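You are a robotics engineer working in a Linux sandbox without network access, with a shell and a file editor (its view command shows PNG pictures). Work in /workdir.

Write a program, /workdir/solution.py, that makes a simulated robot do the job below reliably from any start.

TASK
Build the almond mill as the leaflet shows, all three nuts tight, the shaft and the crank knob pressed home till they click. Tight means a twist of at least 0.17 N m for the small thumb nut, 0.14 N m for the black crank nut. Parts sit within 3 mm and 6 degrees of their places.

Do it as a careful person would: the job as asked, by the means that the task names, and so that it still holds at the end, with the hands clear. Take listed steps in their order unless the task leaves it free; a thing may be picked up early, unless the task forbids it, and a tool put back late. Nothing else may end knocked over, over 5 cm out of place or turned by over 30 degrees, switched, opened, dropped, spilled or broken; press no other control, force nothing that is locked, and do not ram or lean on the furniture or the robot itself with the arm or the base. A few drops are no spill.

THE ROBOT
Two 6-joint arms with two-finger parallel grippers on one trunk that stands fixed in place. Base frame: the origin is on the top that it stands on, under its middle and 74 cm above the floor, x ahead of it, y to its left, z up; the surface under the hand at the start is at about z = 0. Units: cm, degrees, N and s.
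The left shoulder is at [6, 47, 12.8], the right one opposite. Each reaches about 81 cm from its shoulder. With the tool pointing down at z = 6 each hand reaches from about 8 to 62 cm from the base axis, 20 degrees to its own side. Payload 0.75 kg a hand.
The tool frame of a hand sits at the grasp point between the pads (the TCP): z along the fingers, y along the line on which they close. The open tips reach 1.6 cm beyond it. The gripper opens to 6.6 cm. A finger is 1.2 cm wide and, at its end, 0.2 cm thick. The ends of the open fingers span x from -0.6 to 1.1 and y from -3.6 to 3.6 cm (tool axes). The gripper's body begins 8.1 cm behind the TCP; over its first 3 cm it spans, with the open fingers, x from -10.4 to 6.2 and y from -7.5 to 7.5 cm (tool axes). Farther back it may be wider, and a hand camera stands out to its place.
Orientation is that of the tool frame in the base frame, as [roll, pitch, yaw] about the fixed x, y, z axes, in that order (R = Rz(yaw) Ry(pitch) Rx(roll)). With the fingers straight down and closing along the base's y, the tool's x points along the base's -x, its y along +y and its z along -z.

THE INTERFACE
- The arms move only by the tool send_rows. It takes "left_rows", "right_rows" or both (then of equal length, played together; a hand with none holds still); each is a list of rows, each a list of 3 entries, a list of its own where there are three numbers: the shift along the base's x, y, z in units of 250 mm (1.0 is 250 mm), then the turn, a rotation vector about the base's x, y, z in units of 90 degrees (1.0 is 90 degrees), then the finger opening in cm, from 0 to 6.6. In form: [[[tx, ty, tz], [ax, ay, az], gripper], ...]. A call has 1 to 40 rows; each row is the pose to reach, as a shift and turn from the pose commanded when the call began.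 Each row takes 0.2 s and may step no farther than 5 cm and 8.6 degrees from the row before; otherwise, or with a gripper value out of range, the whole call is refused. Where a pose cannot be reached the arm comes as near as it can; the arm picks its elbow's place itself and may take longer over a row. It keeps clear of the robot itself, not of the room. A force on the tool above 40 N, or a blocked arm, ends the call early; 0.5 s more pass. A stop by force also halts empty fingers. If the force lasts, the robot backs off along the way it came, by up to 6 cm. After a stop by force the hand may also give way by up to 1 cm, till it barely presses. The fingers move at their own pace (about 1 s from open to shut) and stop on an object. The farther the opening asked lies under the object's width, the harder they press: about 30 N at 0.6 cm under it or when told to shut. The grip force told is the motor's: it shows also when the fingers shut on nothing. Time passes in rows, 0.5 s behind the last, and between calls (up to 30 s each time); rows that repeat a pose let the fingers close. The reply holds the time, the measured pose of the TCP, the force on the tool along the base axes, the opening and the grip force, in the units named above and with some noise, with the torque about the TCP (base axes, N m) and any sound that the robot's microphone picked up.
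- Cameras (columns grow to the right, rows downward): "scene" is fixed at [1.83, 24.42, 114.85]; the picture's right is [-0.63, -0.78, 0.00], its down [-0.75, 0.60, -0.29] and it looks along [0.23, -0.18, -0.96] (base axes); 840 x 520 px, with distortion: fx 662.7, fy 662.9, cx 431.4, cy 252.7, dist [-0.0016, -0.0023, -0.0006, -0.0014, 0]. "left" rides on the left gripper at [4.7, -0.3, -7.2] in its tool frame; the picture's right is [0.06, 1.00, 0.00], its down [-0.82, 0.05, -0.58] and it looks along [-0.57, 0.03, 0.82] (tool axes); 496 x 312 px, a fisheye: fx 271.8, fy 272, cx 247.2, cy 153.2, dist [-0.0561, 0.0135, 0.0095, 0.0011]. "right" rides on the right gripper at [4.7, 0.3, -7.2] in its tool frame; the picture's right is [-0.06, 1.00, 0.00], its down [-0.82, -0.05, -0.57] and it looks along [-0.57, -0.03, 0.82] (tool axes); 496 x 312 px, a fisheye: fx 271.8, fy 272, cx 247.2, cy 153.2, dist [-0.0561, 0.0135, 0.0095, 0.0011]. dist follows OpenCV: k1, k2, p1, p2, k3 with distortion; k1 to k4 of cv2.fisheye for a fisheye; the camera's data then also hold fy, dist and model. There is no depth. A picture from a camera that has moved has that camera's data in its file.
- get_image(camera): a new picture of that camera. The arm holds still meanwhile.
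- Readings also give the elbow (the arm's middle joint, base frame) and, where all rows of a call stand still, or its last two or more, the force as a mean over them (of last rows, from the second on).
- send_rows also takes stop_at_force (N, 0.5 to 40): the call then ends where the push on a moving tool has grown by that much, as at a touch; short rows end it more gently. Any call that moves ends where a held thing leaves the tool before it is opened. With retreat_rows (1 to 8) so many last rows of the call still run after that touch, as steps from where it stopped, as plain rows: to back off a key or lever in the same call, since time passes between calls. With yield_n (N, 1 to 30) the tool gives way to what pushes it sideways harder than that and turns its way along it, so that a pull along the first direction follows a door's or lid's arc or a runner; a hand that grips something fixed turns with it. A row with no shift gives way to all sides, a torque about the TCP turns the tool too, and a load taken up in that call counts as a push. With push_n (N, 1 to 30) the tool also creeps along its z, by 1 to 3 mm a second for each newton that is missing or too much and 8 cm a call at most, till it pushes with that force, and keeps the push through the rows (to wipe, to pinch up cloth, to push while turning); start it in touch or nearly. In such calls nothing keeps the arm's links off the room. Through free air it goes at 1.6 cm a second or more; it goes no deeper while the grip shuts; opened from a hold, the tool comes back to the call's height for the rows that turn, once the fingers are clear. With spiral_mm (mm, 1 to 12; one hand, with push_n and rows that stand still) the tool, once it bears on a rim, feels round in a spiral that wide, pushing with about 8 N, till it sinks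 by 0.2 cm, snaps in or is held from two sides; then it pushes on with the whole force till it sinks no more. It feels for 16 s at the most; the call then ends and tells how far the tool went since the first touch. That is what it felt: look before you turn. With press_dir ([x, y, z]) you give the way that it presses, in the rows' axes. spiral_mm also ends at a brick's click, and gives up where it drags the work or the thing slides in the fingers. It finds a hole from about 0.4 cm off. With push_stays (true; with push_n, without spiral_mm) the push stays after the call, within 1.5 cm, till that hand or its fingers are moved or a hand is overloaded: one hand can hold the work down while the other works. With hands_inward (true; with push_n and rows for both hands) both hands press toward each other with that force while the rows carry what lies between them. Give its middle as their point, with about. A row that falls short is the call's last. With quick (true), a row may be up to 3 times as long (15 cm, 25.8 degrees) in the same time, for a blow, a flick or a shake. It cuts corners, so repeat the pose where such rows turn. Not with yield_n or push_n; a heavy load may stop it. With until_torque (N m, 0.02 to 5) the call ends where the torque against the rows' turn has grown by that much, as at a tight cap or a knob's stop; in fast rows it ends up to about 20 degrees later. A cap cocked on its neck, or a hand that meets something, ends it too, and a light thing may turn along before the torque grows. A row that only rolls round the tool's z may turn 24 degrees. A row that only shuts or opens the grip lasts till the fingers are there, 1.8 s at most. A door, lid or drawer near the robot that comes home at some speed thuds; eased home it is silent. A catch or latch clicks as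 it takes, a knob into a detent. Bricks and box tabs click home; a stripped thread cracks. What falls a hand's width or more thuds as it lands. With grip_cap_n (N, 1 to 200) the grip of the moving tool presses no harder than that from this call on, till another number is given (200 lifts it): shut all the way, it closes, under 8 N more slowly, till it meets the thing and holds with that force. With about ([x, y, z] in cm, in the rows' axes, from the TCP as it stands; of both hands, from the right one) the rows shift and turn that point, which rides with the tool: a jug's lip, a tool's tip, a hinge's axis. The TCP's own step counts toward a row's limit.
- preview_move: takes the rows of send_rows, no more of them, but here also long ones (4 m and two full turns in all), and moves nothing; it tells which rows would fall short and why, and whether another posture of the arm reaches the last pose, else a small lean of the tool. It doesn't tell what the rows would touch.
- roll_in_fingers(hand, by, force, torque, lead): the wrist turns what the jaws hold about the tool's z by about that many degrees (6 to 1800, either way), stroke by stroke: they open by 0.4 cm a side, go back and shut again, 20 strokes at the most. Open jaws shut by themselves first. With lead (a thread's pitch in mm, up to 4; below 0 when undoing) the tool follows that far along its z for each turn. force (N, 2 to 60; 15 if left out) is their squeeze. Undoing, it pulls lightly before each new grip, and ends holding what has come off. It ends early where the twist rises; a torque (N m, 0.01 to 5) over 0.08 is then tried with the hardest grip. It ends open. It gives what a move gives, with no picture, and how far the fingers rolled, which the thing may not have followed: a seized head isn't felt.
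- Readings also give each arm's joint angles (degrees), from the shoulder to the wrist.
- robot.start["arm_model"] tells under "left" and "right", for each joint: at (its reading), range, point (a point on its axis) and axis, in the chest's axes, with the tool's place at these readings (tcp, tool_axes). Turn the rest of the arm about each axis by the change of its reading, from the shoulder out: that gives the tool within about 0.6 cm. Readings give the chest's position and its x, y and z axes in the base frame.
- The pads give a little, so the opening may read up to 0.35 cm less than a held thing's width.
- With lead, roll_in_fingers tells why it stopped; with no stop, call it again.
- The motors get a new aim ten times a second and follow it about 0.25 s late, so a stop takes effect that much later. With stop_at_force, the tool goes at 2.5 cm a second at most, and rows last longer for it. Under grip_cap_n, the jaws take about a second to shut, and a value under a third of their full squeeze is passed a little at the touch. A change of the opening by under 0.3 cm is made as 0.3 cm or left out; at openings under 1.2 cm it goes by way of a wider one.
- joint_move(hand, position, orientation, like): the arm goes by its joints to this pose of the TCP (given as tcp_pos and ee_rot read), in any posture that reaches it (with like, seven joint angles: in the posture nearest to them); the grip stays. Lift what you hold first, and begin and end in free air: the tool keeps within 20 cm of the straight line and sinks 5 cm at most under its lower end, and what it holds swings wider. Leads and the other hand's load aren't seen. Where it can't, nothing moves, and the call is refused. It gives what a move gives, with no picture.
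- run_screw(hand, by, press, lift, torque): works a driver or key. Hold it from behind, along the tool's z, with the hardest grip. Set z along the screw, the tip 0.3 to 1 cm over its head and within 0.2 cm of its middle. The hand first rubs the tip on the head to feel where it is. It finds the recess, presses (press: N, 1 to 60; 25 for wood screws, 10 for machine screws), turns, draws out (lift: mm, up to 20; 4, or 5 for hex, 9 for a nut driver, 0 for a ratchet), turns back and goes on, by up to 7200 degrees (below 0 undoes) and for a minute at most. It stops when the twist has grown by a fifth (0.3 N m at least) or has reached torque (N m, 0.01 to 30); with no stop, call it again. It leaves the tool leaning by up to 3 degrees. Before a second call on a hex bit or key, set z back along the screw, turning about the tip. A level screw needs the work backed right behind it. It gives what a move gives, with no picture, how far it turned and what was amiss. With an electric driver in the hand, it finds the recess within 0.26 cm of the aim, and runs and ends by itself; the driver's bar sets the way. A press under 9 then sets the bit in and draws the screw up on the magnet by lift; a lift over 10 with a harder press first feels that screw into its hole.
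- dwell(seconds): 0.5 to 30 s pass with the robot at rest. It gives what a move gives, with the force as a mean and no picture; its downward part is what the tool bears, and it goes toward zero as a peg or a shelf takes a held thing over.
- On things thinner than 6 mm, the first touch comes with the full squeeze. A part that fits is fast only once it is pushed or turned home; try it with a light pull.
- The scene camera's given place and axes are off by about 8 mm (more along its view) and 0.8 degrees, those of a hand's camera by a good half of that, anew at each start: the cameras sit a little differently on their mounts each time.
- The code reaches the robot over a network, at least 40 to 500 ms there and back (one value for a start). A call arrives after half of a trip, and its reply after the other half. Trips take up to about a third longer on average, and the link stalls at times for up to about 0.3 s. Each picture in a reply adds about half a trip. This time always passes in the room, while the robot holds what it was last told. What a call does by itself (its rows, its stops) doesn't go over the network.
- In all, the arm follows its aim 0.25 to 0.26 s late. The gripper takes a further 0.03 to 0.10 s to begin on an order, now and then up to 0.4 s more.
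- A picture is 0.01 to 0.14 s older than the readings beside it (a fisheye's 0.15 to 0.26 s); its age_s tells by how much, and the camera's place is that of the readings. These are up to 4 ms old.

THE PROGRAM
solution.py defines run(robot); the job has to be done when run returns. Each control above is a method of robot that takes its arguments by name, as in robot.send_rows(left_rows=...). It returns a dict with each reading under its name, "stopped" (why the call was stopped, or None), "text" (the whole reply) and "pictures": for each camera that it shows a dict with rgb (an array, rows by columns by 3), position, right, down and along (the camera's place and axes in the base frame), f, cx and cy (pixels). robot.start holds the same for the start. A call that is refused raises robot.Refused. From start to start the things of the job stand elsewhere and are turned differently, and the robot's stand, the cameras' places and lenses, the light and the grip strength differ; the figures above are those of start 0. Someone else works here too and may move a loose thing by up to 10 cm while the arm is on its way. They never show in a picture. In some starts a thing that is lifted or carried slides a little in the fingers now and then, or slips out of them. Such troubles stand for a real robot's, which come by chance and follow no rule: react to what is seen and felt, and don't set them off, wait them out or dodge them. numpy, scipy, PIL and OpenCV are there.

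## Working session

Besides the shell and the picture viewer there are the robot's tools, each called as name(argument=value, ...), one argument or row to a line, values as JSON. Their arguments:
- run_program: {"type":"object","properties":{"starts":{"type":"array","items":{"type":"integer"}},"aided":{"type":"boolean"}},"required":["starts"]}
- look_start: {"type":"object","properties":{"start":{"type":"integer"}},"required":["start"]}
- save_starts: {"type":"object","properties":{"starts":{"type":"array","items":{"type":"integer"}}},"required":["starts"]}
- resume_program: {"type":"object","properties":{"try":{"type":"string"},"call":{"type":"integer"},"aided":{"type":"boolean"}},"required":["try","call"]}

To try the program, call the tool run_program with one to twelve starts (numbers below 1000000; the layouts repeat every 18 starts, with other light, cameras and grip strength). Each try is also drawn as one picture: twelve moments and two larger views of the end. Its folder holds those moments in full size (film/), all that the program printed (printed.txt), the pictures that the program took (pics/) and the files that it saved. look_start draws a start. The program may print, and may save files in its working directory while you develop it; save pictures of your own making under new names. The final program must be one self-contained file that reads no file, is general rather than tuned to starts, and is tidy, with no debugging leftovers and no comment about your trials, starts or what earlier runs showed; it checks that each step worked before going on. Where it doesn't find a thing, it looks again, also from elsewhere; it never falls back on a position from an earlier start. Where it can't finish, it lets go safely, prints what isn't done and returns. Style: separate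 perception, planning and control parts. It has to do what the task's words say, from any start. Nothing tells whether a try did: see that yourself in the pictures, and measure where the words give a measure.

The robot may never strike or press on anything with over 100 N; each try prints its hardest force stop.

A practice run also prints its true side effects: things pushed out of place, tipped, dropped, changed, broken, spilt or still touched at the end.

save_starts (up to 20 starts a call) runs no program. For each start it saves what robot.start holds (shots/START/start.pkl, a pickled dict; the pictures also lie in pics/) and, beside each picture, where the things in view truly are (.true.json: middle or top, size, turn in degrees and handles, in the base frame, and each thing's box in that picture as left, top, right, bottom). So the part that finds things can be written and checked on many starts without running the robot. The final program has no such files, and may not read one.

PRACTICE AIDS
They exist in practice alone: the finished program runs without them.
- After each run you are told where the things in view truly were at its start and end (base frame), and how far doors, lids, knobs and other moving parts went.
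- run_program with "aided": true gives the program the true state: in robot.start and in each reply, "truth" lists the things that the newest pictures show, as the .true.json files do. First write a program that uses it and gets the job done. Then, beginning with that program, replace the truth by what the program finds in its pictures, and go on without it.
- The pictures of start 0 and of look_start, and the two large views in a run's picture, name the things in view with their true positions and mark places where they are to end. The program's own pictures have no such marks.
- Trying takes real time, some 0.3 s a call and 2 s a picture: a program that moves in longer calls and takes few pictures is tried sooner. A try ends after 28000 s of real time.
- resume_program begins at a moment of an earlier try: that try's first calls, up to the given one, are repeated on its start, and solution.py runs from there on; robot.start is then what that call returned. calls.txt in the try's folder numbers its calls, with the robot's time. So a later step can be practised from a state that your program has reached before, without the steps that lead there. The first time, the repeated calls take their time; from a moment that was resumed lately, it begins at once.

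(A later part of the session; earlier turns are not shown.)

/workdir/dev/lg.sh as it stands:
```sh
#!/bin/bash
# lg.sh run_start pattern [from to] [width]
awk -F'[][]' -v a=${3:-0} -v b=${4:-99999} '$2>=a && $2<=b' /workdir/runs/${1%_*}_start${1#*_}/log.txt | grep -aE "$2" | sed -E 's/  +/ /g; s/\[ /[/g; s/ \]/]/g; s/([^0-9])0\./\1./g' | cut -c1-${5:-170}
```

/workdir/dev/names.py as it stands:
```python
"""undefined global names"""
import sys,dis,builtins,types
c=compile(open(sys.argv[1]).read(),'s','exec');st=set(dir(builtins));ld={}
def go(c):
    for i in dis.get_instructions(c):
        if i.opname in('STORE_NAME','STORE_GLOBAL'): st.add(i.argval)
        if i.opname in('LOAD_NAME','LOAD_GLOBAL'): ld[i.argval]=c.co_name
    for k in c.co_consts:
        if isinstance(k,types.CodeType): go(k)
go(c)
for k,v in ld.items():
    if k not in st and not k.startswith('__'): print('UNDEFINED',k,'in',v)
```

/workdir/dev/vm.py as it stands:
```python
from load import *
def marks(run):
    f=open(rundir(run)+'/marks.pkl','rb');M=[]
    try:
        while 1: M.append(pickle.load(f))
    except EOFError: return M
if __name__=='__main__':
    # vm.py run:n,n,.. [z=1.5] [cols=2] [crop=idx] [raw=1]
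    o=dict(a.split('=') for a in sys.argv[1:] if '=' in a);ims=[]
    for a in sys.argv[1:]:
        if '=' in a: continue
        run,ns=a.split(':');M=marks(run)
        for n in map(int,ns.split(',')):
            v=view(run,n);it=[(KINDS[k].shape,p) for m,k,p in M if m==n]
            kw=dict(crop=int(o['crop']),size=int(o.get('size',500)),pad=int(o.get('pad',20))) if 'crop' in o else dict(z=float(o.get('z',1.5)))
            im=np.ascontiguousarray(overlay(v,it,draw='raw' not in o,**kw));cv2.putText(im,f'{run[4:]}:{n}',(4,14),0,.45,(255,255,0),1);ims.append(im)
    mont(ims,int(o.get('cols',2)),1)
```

```bash
cd /workdir/dev; cat src/10_solids.py; sed -n 1,146p src/24_table.py
```

```text
class Prism:
    """A polygon drawn up from one height to another, with round holes (x, y, radius)."""

    def __init__(self, corners, bottom, top, holes=()):
        self.corners = np.array(corners, float)
        self.bottom, self.top, self.holes = bottom, top, holes
        self.sides = np.roll(self.corners, -1, 0) - self.corners

    def edges(self, eye, spacing):
        """Points along the edges, and the edges' directions there."""
        lines, rings = [], []
        for corner, side in zip(self.corners, self.sides):
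            lines.append(((*corner, self.bottom), (*corner, self.top)))
            lines += [((*corner, z), (*(corner + side), z)) for z in (self.bottom, self.top)]
        for x, y, radius in self.holes:
            rings += [((x, y, z), radius) for z in (self.bottom, self.top)]
        return _sample_edges(lines, rings, spacing)

    def crossings(self, origins, rays):
        """Distances at which the rays meet each face; NaN where they miss it."""
        offset = self.corners[None] - origins[:, None, :2]
        across = rays[:, 0:1] * self.sides[:, 1] - rays[:, 1:2] * self.sides[:, 0] + 1e-12
        far = (offset[..., 0] * self.sides[:, 1] - offset[..., 1] * self.sides[:, 0]) / across
        along = (offset[..., 0] * rays[:, 1:2] - offset[..., 1] * rays[:, 0:1]) / across
        z = origins[:, 2:] + far * rays[:, 2:]
        hit = (along >= 0) & (along <= 1) & (z >= self.bottom) & (z <= self.top)
        found = [np.where(hit, far, np.nan)]
        for level in (self.bottom, self.top):
            far = (level - origins[:, 2:]) / (rays[:, 2:] + 1e-12)
            inside = self._covers(origins[:, :2] + far * rays[:, :2])
            found.append(np.where(inside[:, None], far, np.nan))
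        return np.hstack(found)

    def _covers(self, points):
        offset = points[:, None] - self.corners[None]
        share = offset[..., 1] / (self.sides[:, 1] + 1e-12)
        crossed = (share >= 0) & (share < 1) & (offset[..., 0] < share * self.sides[:, 0])
        inside = crossed.sum(1) % 2 == 1
        for x, y, radius in self.holes:
            inside &= norm(points - (x, y)) > radius
        return inside

    def hull(self):
        return np.array([(*c, z) for c in self.corners for z in (self.bottom, self.top)])

    def excess(self, points):
        """How far the points lie outside the bounding box, along each of its axes."""
        hull = self.hull()
        return np.maximum(hull.min(0) - points, points - hull.max(0))


class Lathe:
    """A closed profile of (radius, height) points, turned about an upright axis."""

    def __init__(self, profile, x=0.0, y=0.0):
        self.profile = np.array(profile, float)
        self.centre = np.array([x, y, 0.0])
        self.steps = np.roll(self.profile, -1, 0) - self.profile

    def edges(self, eye, spacing):
        """Points along the rims and along the outline seen from the eye, with directions."""
        eye = eye - self.centre
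        lines = []
        for (r, z), (dr, dz) in zip(self.profile, self.steps):
            if abs(dz) < 0.1 or r + dr / 2 < 0.01:
                continue
            cosine = (r + dr / dz * (eye[2] - z)) / max(norm(eye[:2]), 1e-6)
            for side in (-1, 1) if abs(cosine) < 1 else ():
                angle = np.arctan2(eye[1], eye[0]) + side * np.arccos(cosine)
                out = np.array([np.cos(angle), np.sin(angle), 0.0])
                start = self.centre + out * r + UP * z
                lines.append((start, start + out * dr + UP * dz))
        rings = [(self.centre + UP * z, r) for r, z in self.profile if r > 0]
        return _sample_edges(lines, rings, spacing)

    def crossings(self, origins, rays):
        """Distances at which the rays meet each face; NaN where they miss it."""
        origins = origins - self.centre
        found = []
        for (r, z), (dr, dz) in zip(self.profile, self.steps):
            if r + dr / 2 < 0.01:
                continue
            if abs(dz) < 1e-6:
                far = (z - origins[:, 2]) / (rays[:, 2] + 1e-12)
                share = (norm(origins[:, :2] + far[:, None] * rays[:, :2]) - r) / dr
                found.append(np.where((share >= 0) & (share <= 1), far, np.nan))
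                continue
            radius, growth = r + dr / dz * (origins[:, 2] - z), dr / dz * rays[:, 2]
            a = (rays[:, :2] ** 2).sum(1) - growth ** 2 + 1e-12
            b = (rays[:, :2] * origins[:, :2]).sum(1) - radius * growth
            square = b * b - a * ((origins[:, :2] ** 2).sum(1) - radius ** 2)
            for sign in (-1, 1):
                far = (sign * np.sqrt(np.abs(square)) - b) / a
                share = (origins[:, 2] + far * rays[:, 2] - z) / dz
                found.append(np.where((square > 0) & (share >= 0) & (share <= 1), far, np.nan))
        return np.array(found).T

    def hull(self):
        return np.vstack([circle(r, 12, z) for r, z in self.profile]) + self.centre

    def excess(self, points):
        """How far the points lie outside the bounding cylinder, across and along it."""
        (radius, top), bottom = self.profile.max(0), self.profile[:, 1].min()
        return np.c_[norm(points[:, :2] - self.centre[:2]) - radius,
                     np.maximum(bottom - points[:, 2], points[:, 2] - top)]


def _sample_edges(lines, rings, spacing):
    points, directions = [], []
    for start, end in np.array(lines, float).reshape(-1, 2, 3):
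        count = max(1, int(norm(end - start) / spacing))
        points.append(start + (end - start) * ((np.arange(count) + 0.5) / count)[:, None])
        directions.append(np.tile(unit(end - start), (count, 1)))
    for centre, radius in rings:
        out = circle(1.0, max(8, int(2 * np.pi * radius / spacing)))
        points.append(centre + out * radius)
        directions.append(np.c_[-out[:, 1], out[:, 0], out[:, 2]])
    return np.vstack(points), np.vstack(directions)


def block(x0, x1, y0, y1, bottom, top, holes=()):
    return Prism([(x0, y0), (x1, y0), (x1, y1), (x0, y1)], bottom, top, holes)


class Shape:
    """Solids that make up one part; its origin is in the middle of its foot.

    focus: the middle and the radius of a ball, outside of which its edges are left out.
    """

    def __init__(self, *solids, focus=((0, 0, 0), np.inf)):
        self.solids, self.focus = solids, focus
        self.hull = np.vstack([solid.hull() for solid in solids])
        self.low, self.high = self.hull.min(0), self.hull.max(0)
        self.middle = (self.low + self.high) / 2
        self.radius = float(norm(self.hull[:, :2]).max())
        self.height = float(self.high[2])

    def edges(self, eye, spacing):
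        edges = (solid.edges(eye, spacing) for solid in self.solids)
        points, directions = map(np.vstack, zip(*edges))
        keep = norm(points - self.focus[0]) < self.focus[1]
        return points[keep], directions[keep]

    def hides(self, points, eye):
        """Which of the points the shape keeps from the eye's sight."""
        rays, reach = unit(eye - points), norm(eye - points)
        hidden = np.zeros(len(points), bool)
        near = norm(np.cross(self.middle - points, rays)) < norm(self.high - self.middle)
        for solid in self.solids:
            test = np.flatnonzero(near & ~hidden)
            if len(test):
                far = solid.crossings(points[test], rays[test])
                hidden[test] = ((far > 0.06) & (far < reach[test, None])).any(1)
        return hidden

    def clearance(self, points):
        """Each point's distance from the shape's rough bounds; below zero inside them."""
        excesses = (solid.excess(points) for solid in self.solids)
        return np.min([norm(np.maximum(e, 0)) + np.minimum(e.max(1), 0) for e in excesses], 0)



CELL = 0.25
STOREY = 0.5
TABLE = ((-4.0, 70.0), (-42.0, 62.0))


def bell(offsets):
    return np.exp(-0.5 * (offsets ** 2).sum(-1))


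class TableMap:
    """What views agree on about a stretch of the table, as if seen from straight above."""

    def __init__(self, views, screens=(), bounds=TABLE):
        axes = [np.arange(*span, CELL) for span in bounds]
        self.points = np.stack(np.meshgrid(*axes, [0.0], indexing="ij"), -1)[:, :, 0]
        self.views, self._edges = views, {}
        self.masks = {view: (view.clear & ~view.covered_by(screens)).astype(np.uint8)
                      for view in views}

    def _from_above(self, view, level):
        """A view's tones on a level, and the cells that it shows there."""
        points = self.points + UP * level
        pixels = view.project(points).astype(np.float32)
        seen = cv2.remap(self.masks[view], pixels, None, cv2.INTER_NEAREST)
        seen = cv2.erode(seen, np.ones((3, 3), np.uint8)) * (unit(view.eye - points)[..., 2] > 0.5)
        return cv2.remap(view.tones, pixels, None, cv2.INTER_LINEAR), seen > 0

    @cached_property
    def looks(self):
        """Each cell's middling tones, against those of the bare table."""
        layers = []
        for view in self.views:
            tones, seen = self._from_above(view, 0.8)
            layers.append(np.where(seen[..., None], tones - view.table_tones, np.nan))
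        ranked = np.sort(layers, axis=0)
        count = np.isfinite(ranked).sum(0)
        middles = np.array([np.maximum(count - 1, 0), count]) // 2
        return np.nan_to_num(np.take_along_axis(ranked, middles, 0).mean(0))

    def edges(self, storey):
        """The edges on a level, as complex numbers with twice the angle of their normal."""
        if storey not in self._edges:
            total, weight = 0, 0.5
            for view in self.views:
                tones, seen = self._from_above(view, storey * STOREY)
                dx, dy = (cv2.Scharr(tones, cv2.CV_32F, *order) / 32 for order in ((0, 1), (1, 0)))
                doubled = ((dx + 1j * dy) ** 2).sum(2)
                total = total + seen * doubled / (np.abs(doubled) + 0.06 ** 2)
                weight = weight + seen
            self._edges[storey] = (total / weight).astype(np.complex64)
        return self._edges[storey]

    def covered(self, things, margin):
        """Mask of the cells on or near the things."""
        mask = np.zeros(self.points.shape[:2], np.uint8)
        for thing in things:
            cells = (apply(thing.pose, thing.kind.shape.hull) - self.points[0, 0])[:, 1::-1] / CELL
            cv2.fillConvexPoly(mask, cv2.convexHull(np.rint(cells).astype(np.int32)), 1)
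        return cv2.distanceTransform(1 - mask, cv2.DIST_L2, 3) * CELL <= margin

    def likeness(self, kind, known):
        """How much the ground round each cell is coloured like a kind, known things left out."""
        look = np.array(kind.look)
        leeway = np.array([0.5, 0.08, 0.1]) + np.abs(look) * (0, 0.4, 0.4)
        like = bell((self.looks - look) / leeway) * ~self.covered(known, 0.3)
        size = 1 + 2 * int(0.4 * (kind.shape.high - kind.shape.low)[:2].min() / CELL)
        return cv2.blur(like, (size, size)) * ~self.covered(known, 0.5)

    def matches(self, shape, cells, yaws):
        """How well a shape's upper edges fit with its middle on each cell, for each turn."""
        points, directions = shape.edges(1e3 * UP, 0.3 + shape.radius / 10)
        level = (np.abs(directions[:, 2]) < 0.1) & ~shape.hides(points + 0.01 * UP, 1e3 * UP)
        points, normals = points[level] - shape.middle * (1, 1, 0), directions[level] @ (1j, 1, 0)
        weights = (np.abs(normals ** 2 - normals[:, None] ** 2) < 0.7).sum(1) ** -0.5
        storeys, order = np.unique(np.rint(points[:, 2] / STOREY), return_inverse=True)
        margin = int(shape.radius / CELL) + 2
        edges = np.array([np.pad(self.edges(storey), margin) for storey in storeys])
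        strides = np.array(edges.strides) // edges.itemsize
        halves = points[:, 0] > 0, points[:, 0] <= 0
        starts = (cells + margin) @ strides[1:]
        for yaw in yaws:
            steps = np.c_[order, np.rint(apply(turn_z(yaw), points)[:, :2] / CELL).astype(int)]
            factors = normals ** 2 * np.exp(-2j * np.radians(yaw)) * weights
            yield np.minimum(*(sum(edges.take(starts + step) * complex(factor)
                                   for step, factor in zip(steps[half] @ strides, factors[half])).real
                               / weights[half].sum() for half in halves))

    def candidates(self, kind, count, known):
        """The likeliest poses of a kind beside the known things, each with its likeness."""
        shape, likeness = kind.shape, self.likeness(kind, known)
        possible = likeness > (0.3 if shape.radius > 6 and shape.height > 2.3 else 0.01)
        spots, likeness = self.points[possible], likeness[possible]
        yaws = np.arange(0, kind.period or 1, 4.0)
        scores = np.array(list(self.matches(shape, np.argwhere(possible), yaws)))
        best, found = scores.max(0) * (1 + likeness), []
        while len(found) < count and best.max(initial=0) > 0.1:
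            index = best.argmax()
            middle = upright(spots[index], yaws[scores[:, index].argmax()])
            found.append((likeness[index], middle @ shift(*-shape.middle[:2])))
            best[norm(spots - spots[index]) < max(2, (shape.high - shape.low)[:2].min() / 3)] = 0
        return found


def nearest_views(views, shape, pose, count=5):
    middle = apply(pose, shape.middle)
    shown = [view for view in views if view.shows(apply(pose, shape.hull), 0.2).mean() > 0.4]
    return sorted(shown, key=lambda view: norm(view.eye - middle))[:count]


def bodies_near(things, pose, but=None):
    return [thing.body for thing in things
            if thing is not but and flat_distance(thing.pose, pose) < 8 + thing.kind.shape.radius]


def best_quarter(views, kind, pose, others):
    """The best fit near a pose, among the quarter turns that cover about the same ground."""
    shape = kind.shape
    length, width, _ = shape.high - shape.low
    poses = [pose @ shift(*shape.middle) @ turn_z(yaw) @ shift(*-shape.middle)
             for yaw in range(0, kind.period or 1, 90 if abs(length - width) < 0.5 else 180)]
    return max((locate(views, shape, pose, 0.6, 3 * bool(kind.period), others) for pose in poses),
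               key=lambda fit: fit.support)


def recognise(table, wanted, known, least=0.5):
    """One thing for each wanted kind that the map's views show beside the known things."""
    sites, offers = [], []
    for kind in dict.fromkeys(wanted):
        count = wanted.count(kind) + (4 if kind.shape.height < 4 else 1)
        for likeness, pose in table.candidates(kind, count, known):
            views = nearest_views(table.views, kind.shape, pose)
            if views:
                fit = best_quarter(views, kind, pose, bodies_near(known, pose))
                site = next((number for number, other in enumerate(sites)
                             if flat_distance(other, fit.pose) < 1.8), len(sites))
                sites[site:site + 1] = [fit.pose]
                offers.append((kind, site, fit.support + 0.15 * likeness, fit))
    scores, poses = np.zeros((len(wanted), len(sites))), {}
    for kind, site, score, fit in sorted(offers, key=lambda offer: offer[2]):
        scores[[other is kind for other in wanted], site] = score
        poses[kind, site] = fit.pose
    return [Thing(wanted[row], poses[wanted[row], site])
            for row, site in zip(*linear_sum_assignment(-np.maximum(scores, least))) if scores[row, site] > least]
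```

```bash
cd /workdir/dev; for e in 26:698 27:873 27:1121 29:451 30:1155 31:1117 33:1066 34:1033; do s=${e%:*}; n=${e#*:}; ./lg.sh 030_$s '^\[[0-9]+\] (SEEN|=====|REGRIP)' $((n-20)) $n 150 | sed -E "s/^/$s /; s/ yaw [-0-9.]+ tilt [-0-9.]+//" | cut -c1-130 | tail -3; done; python3 vm.py 030_start26:694,698 030_start27:869,873,1116,1121 030_start29:447,451 030_start30:1151,1155 030_start33:1062,1066 z=0.75 cols=4
```

```text
26 [681] ===== cone burr left cost 1.3 tilt 7 spot False
26 [687] SEEN cone burr 1 sup .44 132 [-.09 -.06 .] [44.73 6.74 1.09] ([44.9, 6.7, 1.1], -140.0, 0)
26 [693] SEEN cone burr 2 sup .50 301 [.05 .04 .15] [44.78 6.78 1.24] ([44.9, 6.7, 1.1], -140.0, 0)
27 [856] ===== copper hopper left cost .4 tilt 0 spot False
27 [863] SEEN copper hopper 1 sup .85 514 [-.01 -.32 .] [15.99 -6.32 2.4] ([16.7, -6.5, 2.4], -26.0, 0)
27 [869] SEEN copper hopper 2 sup .78 1000 [.01 -.01 .01] [16. -6.33 2.41] ([16.7, -6.5, 2.4], -26.0, 0)
27 [1106] ===== copper spacer right cost .0 tilt 0 spot [16. -6.]
27 [1109] SEEN copper spacer 1 sup .84 110 [-.01 .02 -.] [24.35 -9.21 .41] ([24.9, -9.4, .4], -72.0, 0)
27 [1116] SEEN copper spacer 2 sup .85 226 [-. -. -.04] [24.34 -9.22 .37] ([24.9, -9.4, .4], -72.0, 0)
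29 [435] ===== small thumb nut left cost .0 tilt 0 spot False
29 [441] SEEN small thumb nut 1 sup .85 111 [. .07 -.] [39.91 39.02 .74] ([39.9, 39.3, .8], -169.0, 0)
29 [447] SEEN small thumb nut 2 sup .44 248 [.01 . -.03] [39.92 39.02 .71] ([45.5, 33.8, .8], -161.0, 0)
30 [1138] ===== copper spacer left cost .9 tilt 0 spot False
30 [1145] SEEN copper spacer 1 sup .86 117 [-.22 -.22 .] [25.78 -2.22 .4] ([26.6, -1.9, .4], 159.0, 0)
30 [1151] SEEN copper spacer 2 sup .82 260 [-. -. -.03] [25.78 -2.22 .37] ([26.6, -1.9, .4], 159.0, 0)
31 [1100] ===== brass bush left cost .9 tilt 0 spot False
31 [1106] SEEN brass bush 1 sup .66 66 [-.08 .04 .] [26.32 5.55 .75] ([26.3, 5.7, .8], -170.0, 0)
31 [1113] SEEN brass bush 2 sup .71 188 [.04 -.01 .08] [26.36 5.53 .83] ([26.3, 5.7, .8], -170.0, 0)
33 [1049] ===== copper spacer left cost 3.0 tilt 15 spot False
33 [1055] SEEN copper spacer 1 sup .85 115 [.12 -.08 .] [47.38 3.08 .4] ([47.5, 3.6, .4], -107.0, 0)
33 [1061] SEEN copper spacer 2 sup .75 257 [-.01 . -.04] [47.38 3.09 .36] ([47.5, 3.6, .4], -107.0, 0)
34 [1019] ===== mill crank right cost 2.2 tilt -7 spot [14.8 -3.07]
34 [1021] SEEN mill crank 1 sup .64 230 [.35 1.35 -.] [38.4 -.54 1.26] ([37.9, -.8, 1.1], -18.0, 0)
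34 [1028] SEEN mill crank 2 sup .57 507 [.04 -.08 .] [38.44 -.66 1.26] ([37.9, -.8, 1.1], -18.0, 0)Traceback (most recent call last):
  File "/workdir/dev/vm.py", line 14, in <module>
    v=view(run,n);it=[(KINDS[k].shape,p) for m,k,p in M if m==n]
  File "/workdir/dev/load.py", line 30, in view
    pic,j,m,sg,a,tr=pickle.load(open(f'{rundir(run)}/v{n}.pkl','rb'))
                                ~~~~^^^^^^^^^^^^^^^^^^^^^^^^^^^^^^^^
FileNotFoundError: [Errno 2] No such file or directory: '/workdir/runs/030_start26/v694.pkl'
```

View /workdir/v/a.png

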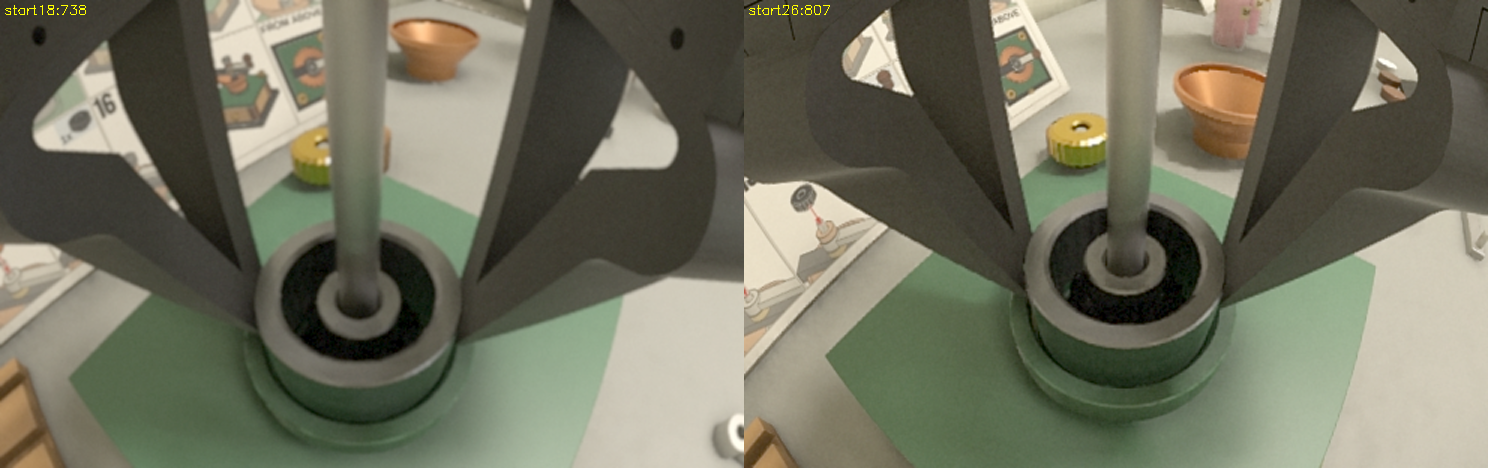

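```bash
cd /workdir; ls; ls dev dev/src; wc dev/src/*; cat dev/mk.sh; cat dev/harness.py
```

```text
dev
pics
runs
shots
solution.py
start0
v
dev:
all.py
an10.py
an9.py
an9b.py
ba005.pkl
cal0.pkl
cal0.py
cal2.py
caltest.py
calx.py
cam.py
crop.py
dims.py
dims2.py
e1.py
e2.py
e3.py
e4.py
e5.py
ed.py
fing.py
fing2.py
harness.py
hs.py
lg.sh
lib0.py
load.py
mk.sh
mont.py
names.py
plantest.py
rec.py
s1.txt
s2.txt
self.pkl
servo2.py
servofit.py
sfm1.py
sfm2.py
sfm3.py
src
src_024
src_026
src_030
st.py
survey_opt.py
sv.py
t.py
tr.py
tracks005.pkl
vm.py
x0.py
x1.py
x10.py
x11.py
x2.py
x3.py
x4.py
x5.py
x6.py
x7.py
x8.py
x9.py

dev/src:
00_geometry.py
10_solids.py
15_arm.py
17_parts.py
18_leaflet.py
20_view.py
22_calibrate.py
24_table.py
30_plan.py
40_control.py
45_skills.py
50_job.py
   121    351   3005 dev/src/00_geometry.py
   162   1017   7753 dev/src/10_solids.py
    94    594   4630 dev/src/15_arm.py
   149    880   6935 dev/src/17_parts.py
    59    310   2266 dev/src/18_leaflet.py
   301   1687  14283 dev/src/20_view.py
   135    788   7431 dev/src/22_calibrate.py
   194   1206  10376 dev/src/24_table.py
   246   1535  12998 dev/src/30_plan.py
   234   1055   9979 dev/src/40_control.py
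   299   1402  12443 dev/src/45_skills.py
   532   2937  28790 dev/src/50_job.py
  2526  13762 120889 total
#!/bin/bash
cd /workdir/dev; cat src/*.py "$@" > ../solution.py; python3 names.py ../solution.py; date

# ---- development harness ----
import pickle as _pk, time as _time, os as _os
np.set_printoptions(precision=2,suppress=True,linewidth=170)
_LOG=open('log.txt','w'); _N=[0]; TRUTH=[]
def log(*a): print('[%d]'%_N[0],*a,file=_LOG,flush=True)
_call=Link.call
def _c(self,control,**k):
    r=_call(self,control,**k); _N[0]+=1
    if r.get('truth'): TRUTH[:]=r['truth']
    with open('calls.pkl','ab') as f: _pk.dump((_N[0],control,k,{a:b for a,b in r.items() if a not in('pictures','truth','arm_model')},_ORD[:]),f)
    _ORD[:]=[]
    if control!='get_image':
        h=k.get('hand') or ('left' if 'left_rows' in k else 'right')
        extra=[l for l in r['text'].split('\n') if not l.startswith(('left_','right_','chest','time_s','left joints','right joints'))]
        log('   .',control[:4],h[0],len(k.get(h+'_rows',())),{a:b for a,b in k.items() if 'rows' not in a and a!='hand'} or '','t',r['time_s'],r[h+'_tcp_pos'],'F',r[h+'_wrist_force'],'Tz',r[h+'_ft_torque'][2],'w',r[h+'_gripper_width'],r[h+'_grip_force'],*extra)
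    return r
Link.call=_c
_ORD=[];_sd=Arm._send
def _s(self,orders,**k): _ORD[:]=[np.array(orders),self.bias,self.calibration.joints];return _sd(self,orders,**k)
Arm._send=_s
_vi=View.__init__
def _v(self,picture,calibration,*a):
    _vi(self,picture,calibration,*a); self.n=_N[0]
    _pk.dump((picture,calibration.joints,calibration.mount,calibration.kinematics and calibration.kinematics.sign,a,list(TRUTH)),open('v%d.pkl'%_N[0],'wb'))
View.__init__=_v
def truth(kind,near=None):
    c=[t for t in TRUTH if t['name']==kind.name]
    if not c: return None
    t=min(c,key=lambda t:norm(np.array(t['centre'])-near[:3,3]) if near is not None else 0)
    return t['centre'],t['yaw'],t['tilt']
def show(kind,pose): return '%s yaw %.1f tilt %.1f'%(apply(pose,(0,-.8,2.35) if kind is DRAWER else kind.shape.middle),yaw_of(pose),tilt_of(pose))
_li=Link.__init__
def _l(self,robot):
    _li(self,robot)
    if 'arm_model' not in self.readings: log('no arm model');self.readings['arm_model']=_pk.load(open('/workdir/shots/0/start.pkl','rb'))['arm_model']
    TRUTH[:]=robot.start.get('truth') or []
Link.__init__=_l
_KINDS={k.name:k for k in list(globals().values())[::-1] if isinstance(k,Kind)}
def mark(view,kind,pose):
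    with open('marks.pkl','ab') as f: _pk.dump((view.n,kind.name,pose),f)
_ARM=('ordered_opening','lead','bias','order','anchored')
def checkpoint(b):
    d=dict(time=b.link.readings['time_s'],tcp=b.link.readings['left_tcp_pos'],n=_N[0],done=len(b.done),away=b.hands.away,clutter=b.planner.clutter.heights,model=b.link.readings['arm_model'],
      things=[(t.kind.name,t.pose,t.fitted,t in b.mill.parts.values(),t.kind.shape.low,t.kind.shape.high) for t in b.things],
      arms={h:([getattr(a,k) for k in _ARM],a.calibration.joints,a.calibration.mount) for h,a in b.hands.arms.items()})
    _pk.dump(d,open('state_%02d_%d.pkl'%(len(b.done),_N[0]),'wb'));log('CHECKPOINT',len(b.done),'cpu %.0f'%_time.process_time(),_time.strftime('%H:%M:%S'))
def resume(b):
    import glob
    r=b.link.readings
    if r['time_s']<1: return False
    ds=[_pk.load(open(f,'rb')) for f in glob.glob('/workdir/runs/*/state_*.pkl')]
    d=min(ds,key=lambda d:norm(np.array(d['tcp'])-r['left_tcp_pos'])+abs(d['time']-r['time_s'])/50);_N[0]=d['n']
    log('RESUME',d['done'],d['time'],r['time_s'],d['tcp'],r['left_tcp_pos'])
    b.done[:]=LEAFLET[:d['done']];b.hands.away=d['away'];c=b.planner.clutter=Clutter.__new__(Clutter);c.heights=d['clutter']
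    for n,p,f,m,lo,hi in d['things']:
        t=Thing(_KINDS.get(n) or Kind(n,SILVER,Shape(block(lo[0],hi[0],lo[1],hi[1],lo[2],hi[2]))),p,f);b.things.append(t)
        if m: b.mill.parts[t.kind]=t
        if n=='leaflet': b.scout.screens=[t]
    for h,(v,j,m) in d['arms'].items():
        a=b.hands.arms[h];a.calibration.joints,a.calibration.mount=j,m
        for k,x in zip(_ARM,v): setattr(a,k,x)
    b.go_on();return True
_START=int(_os.getcwd().split('start')[1].split('_')[0])
```

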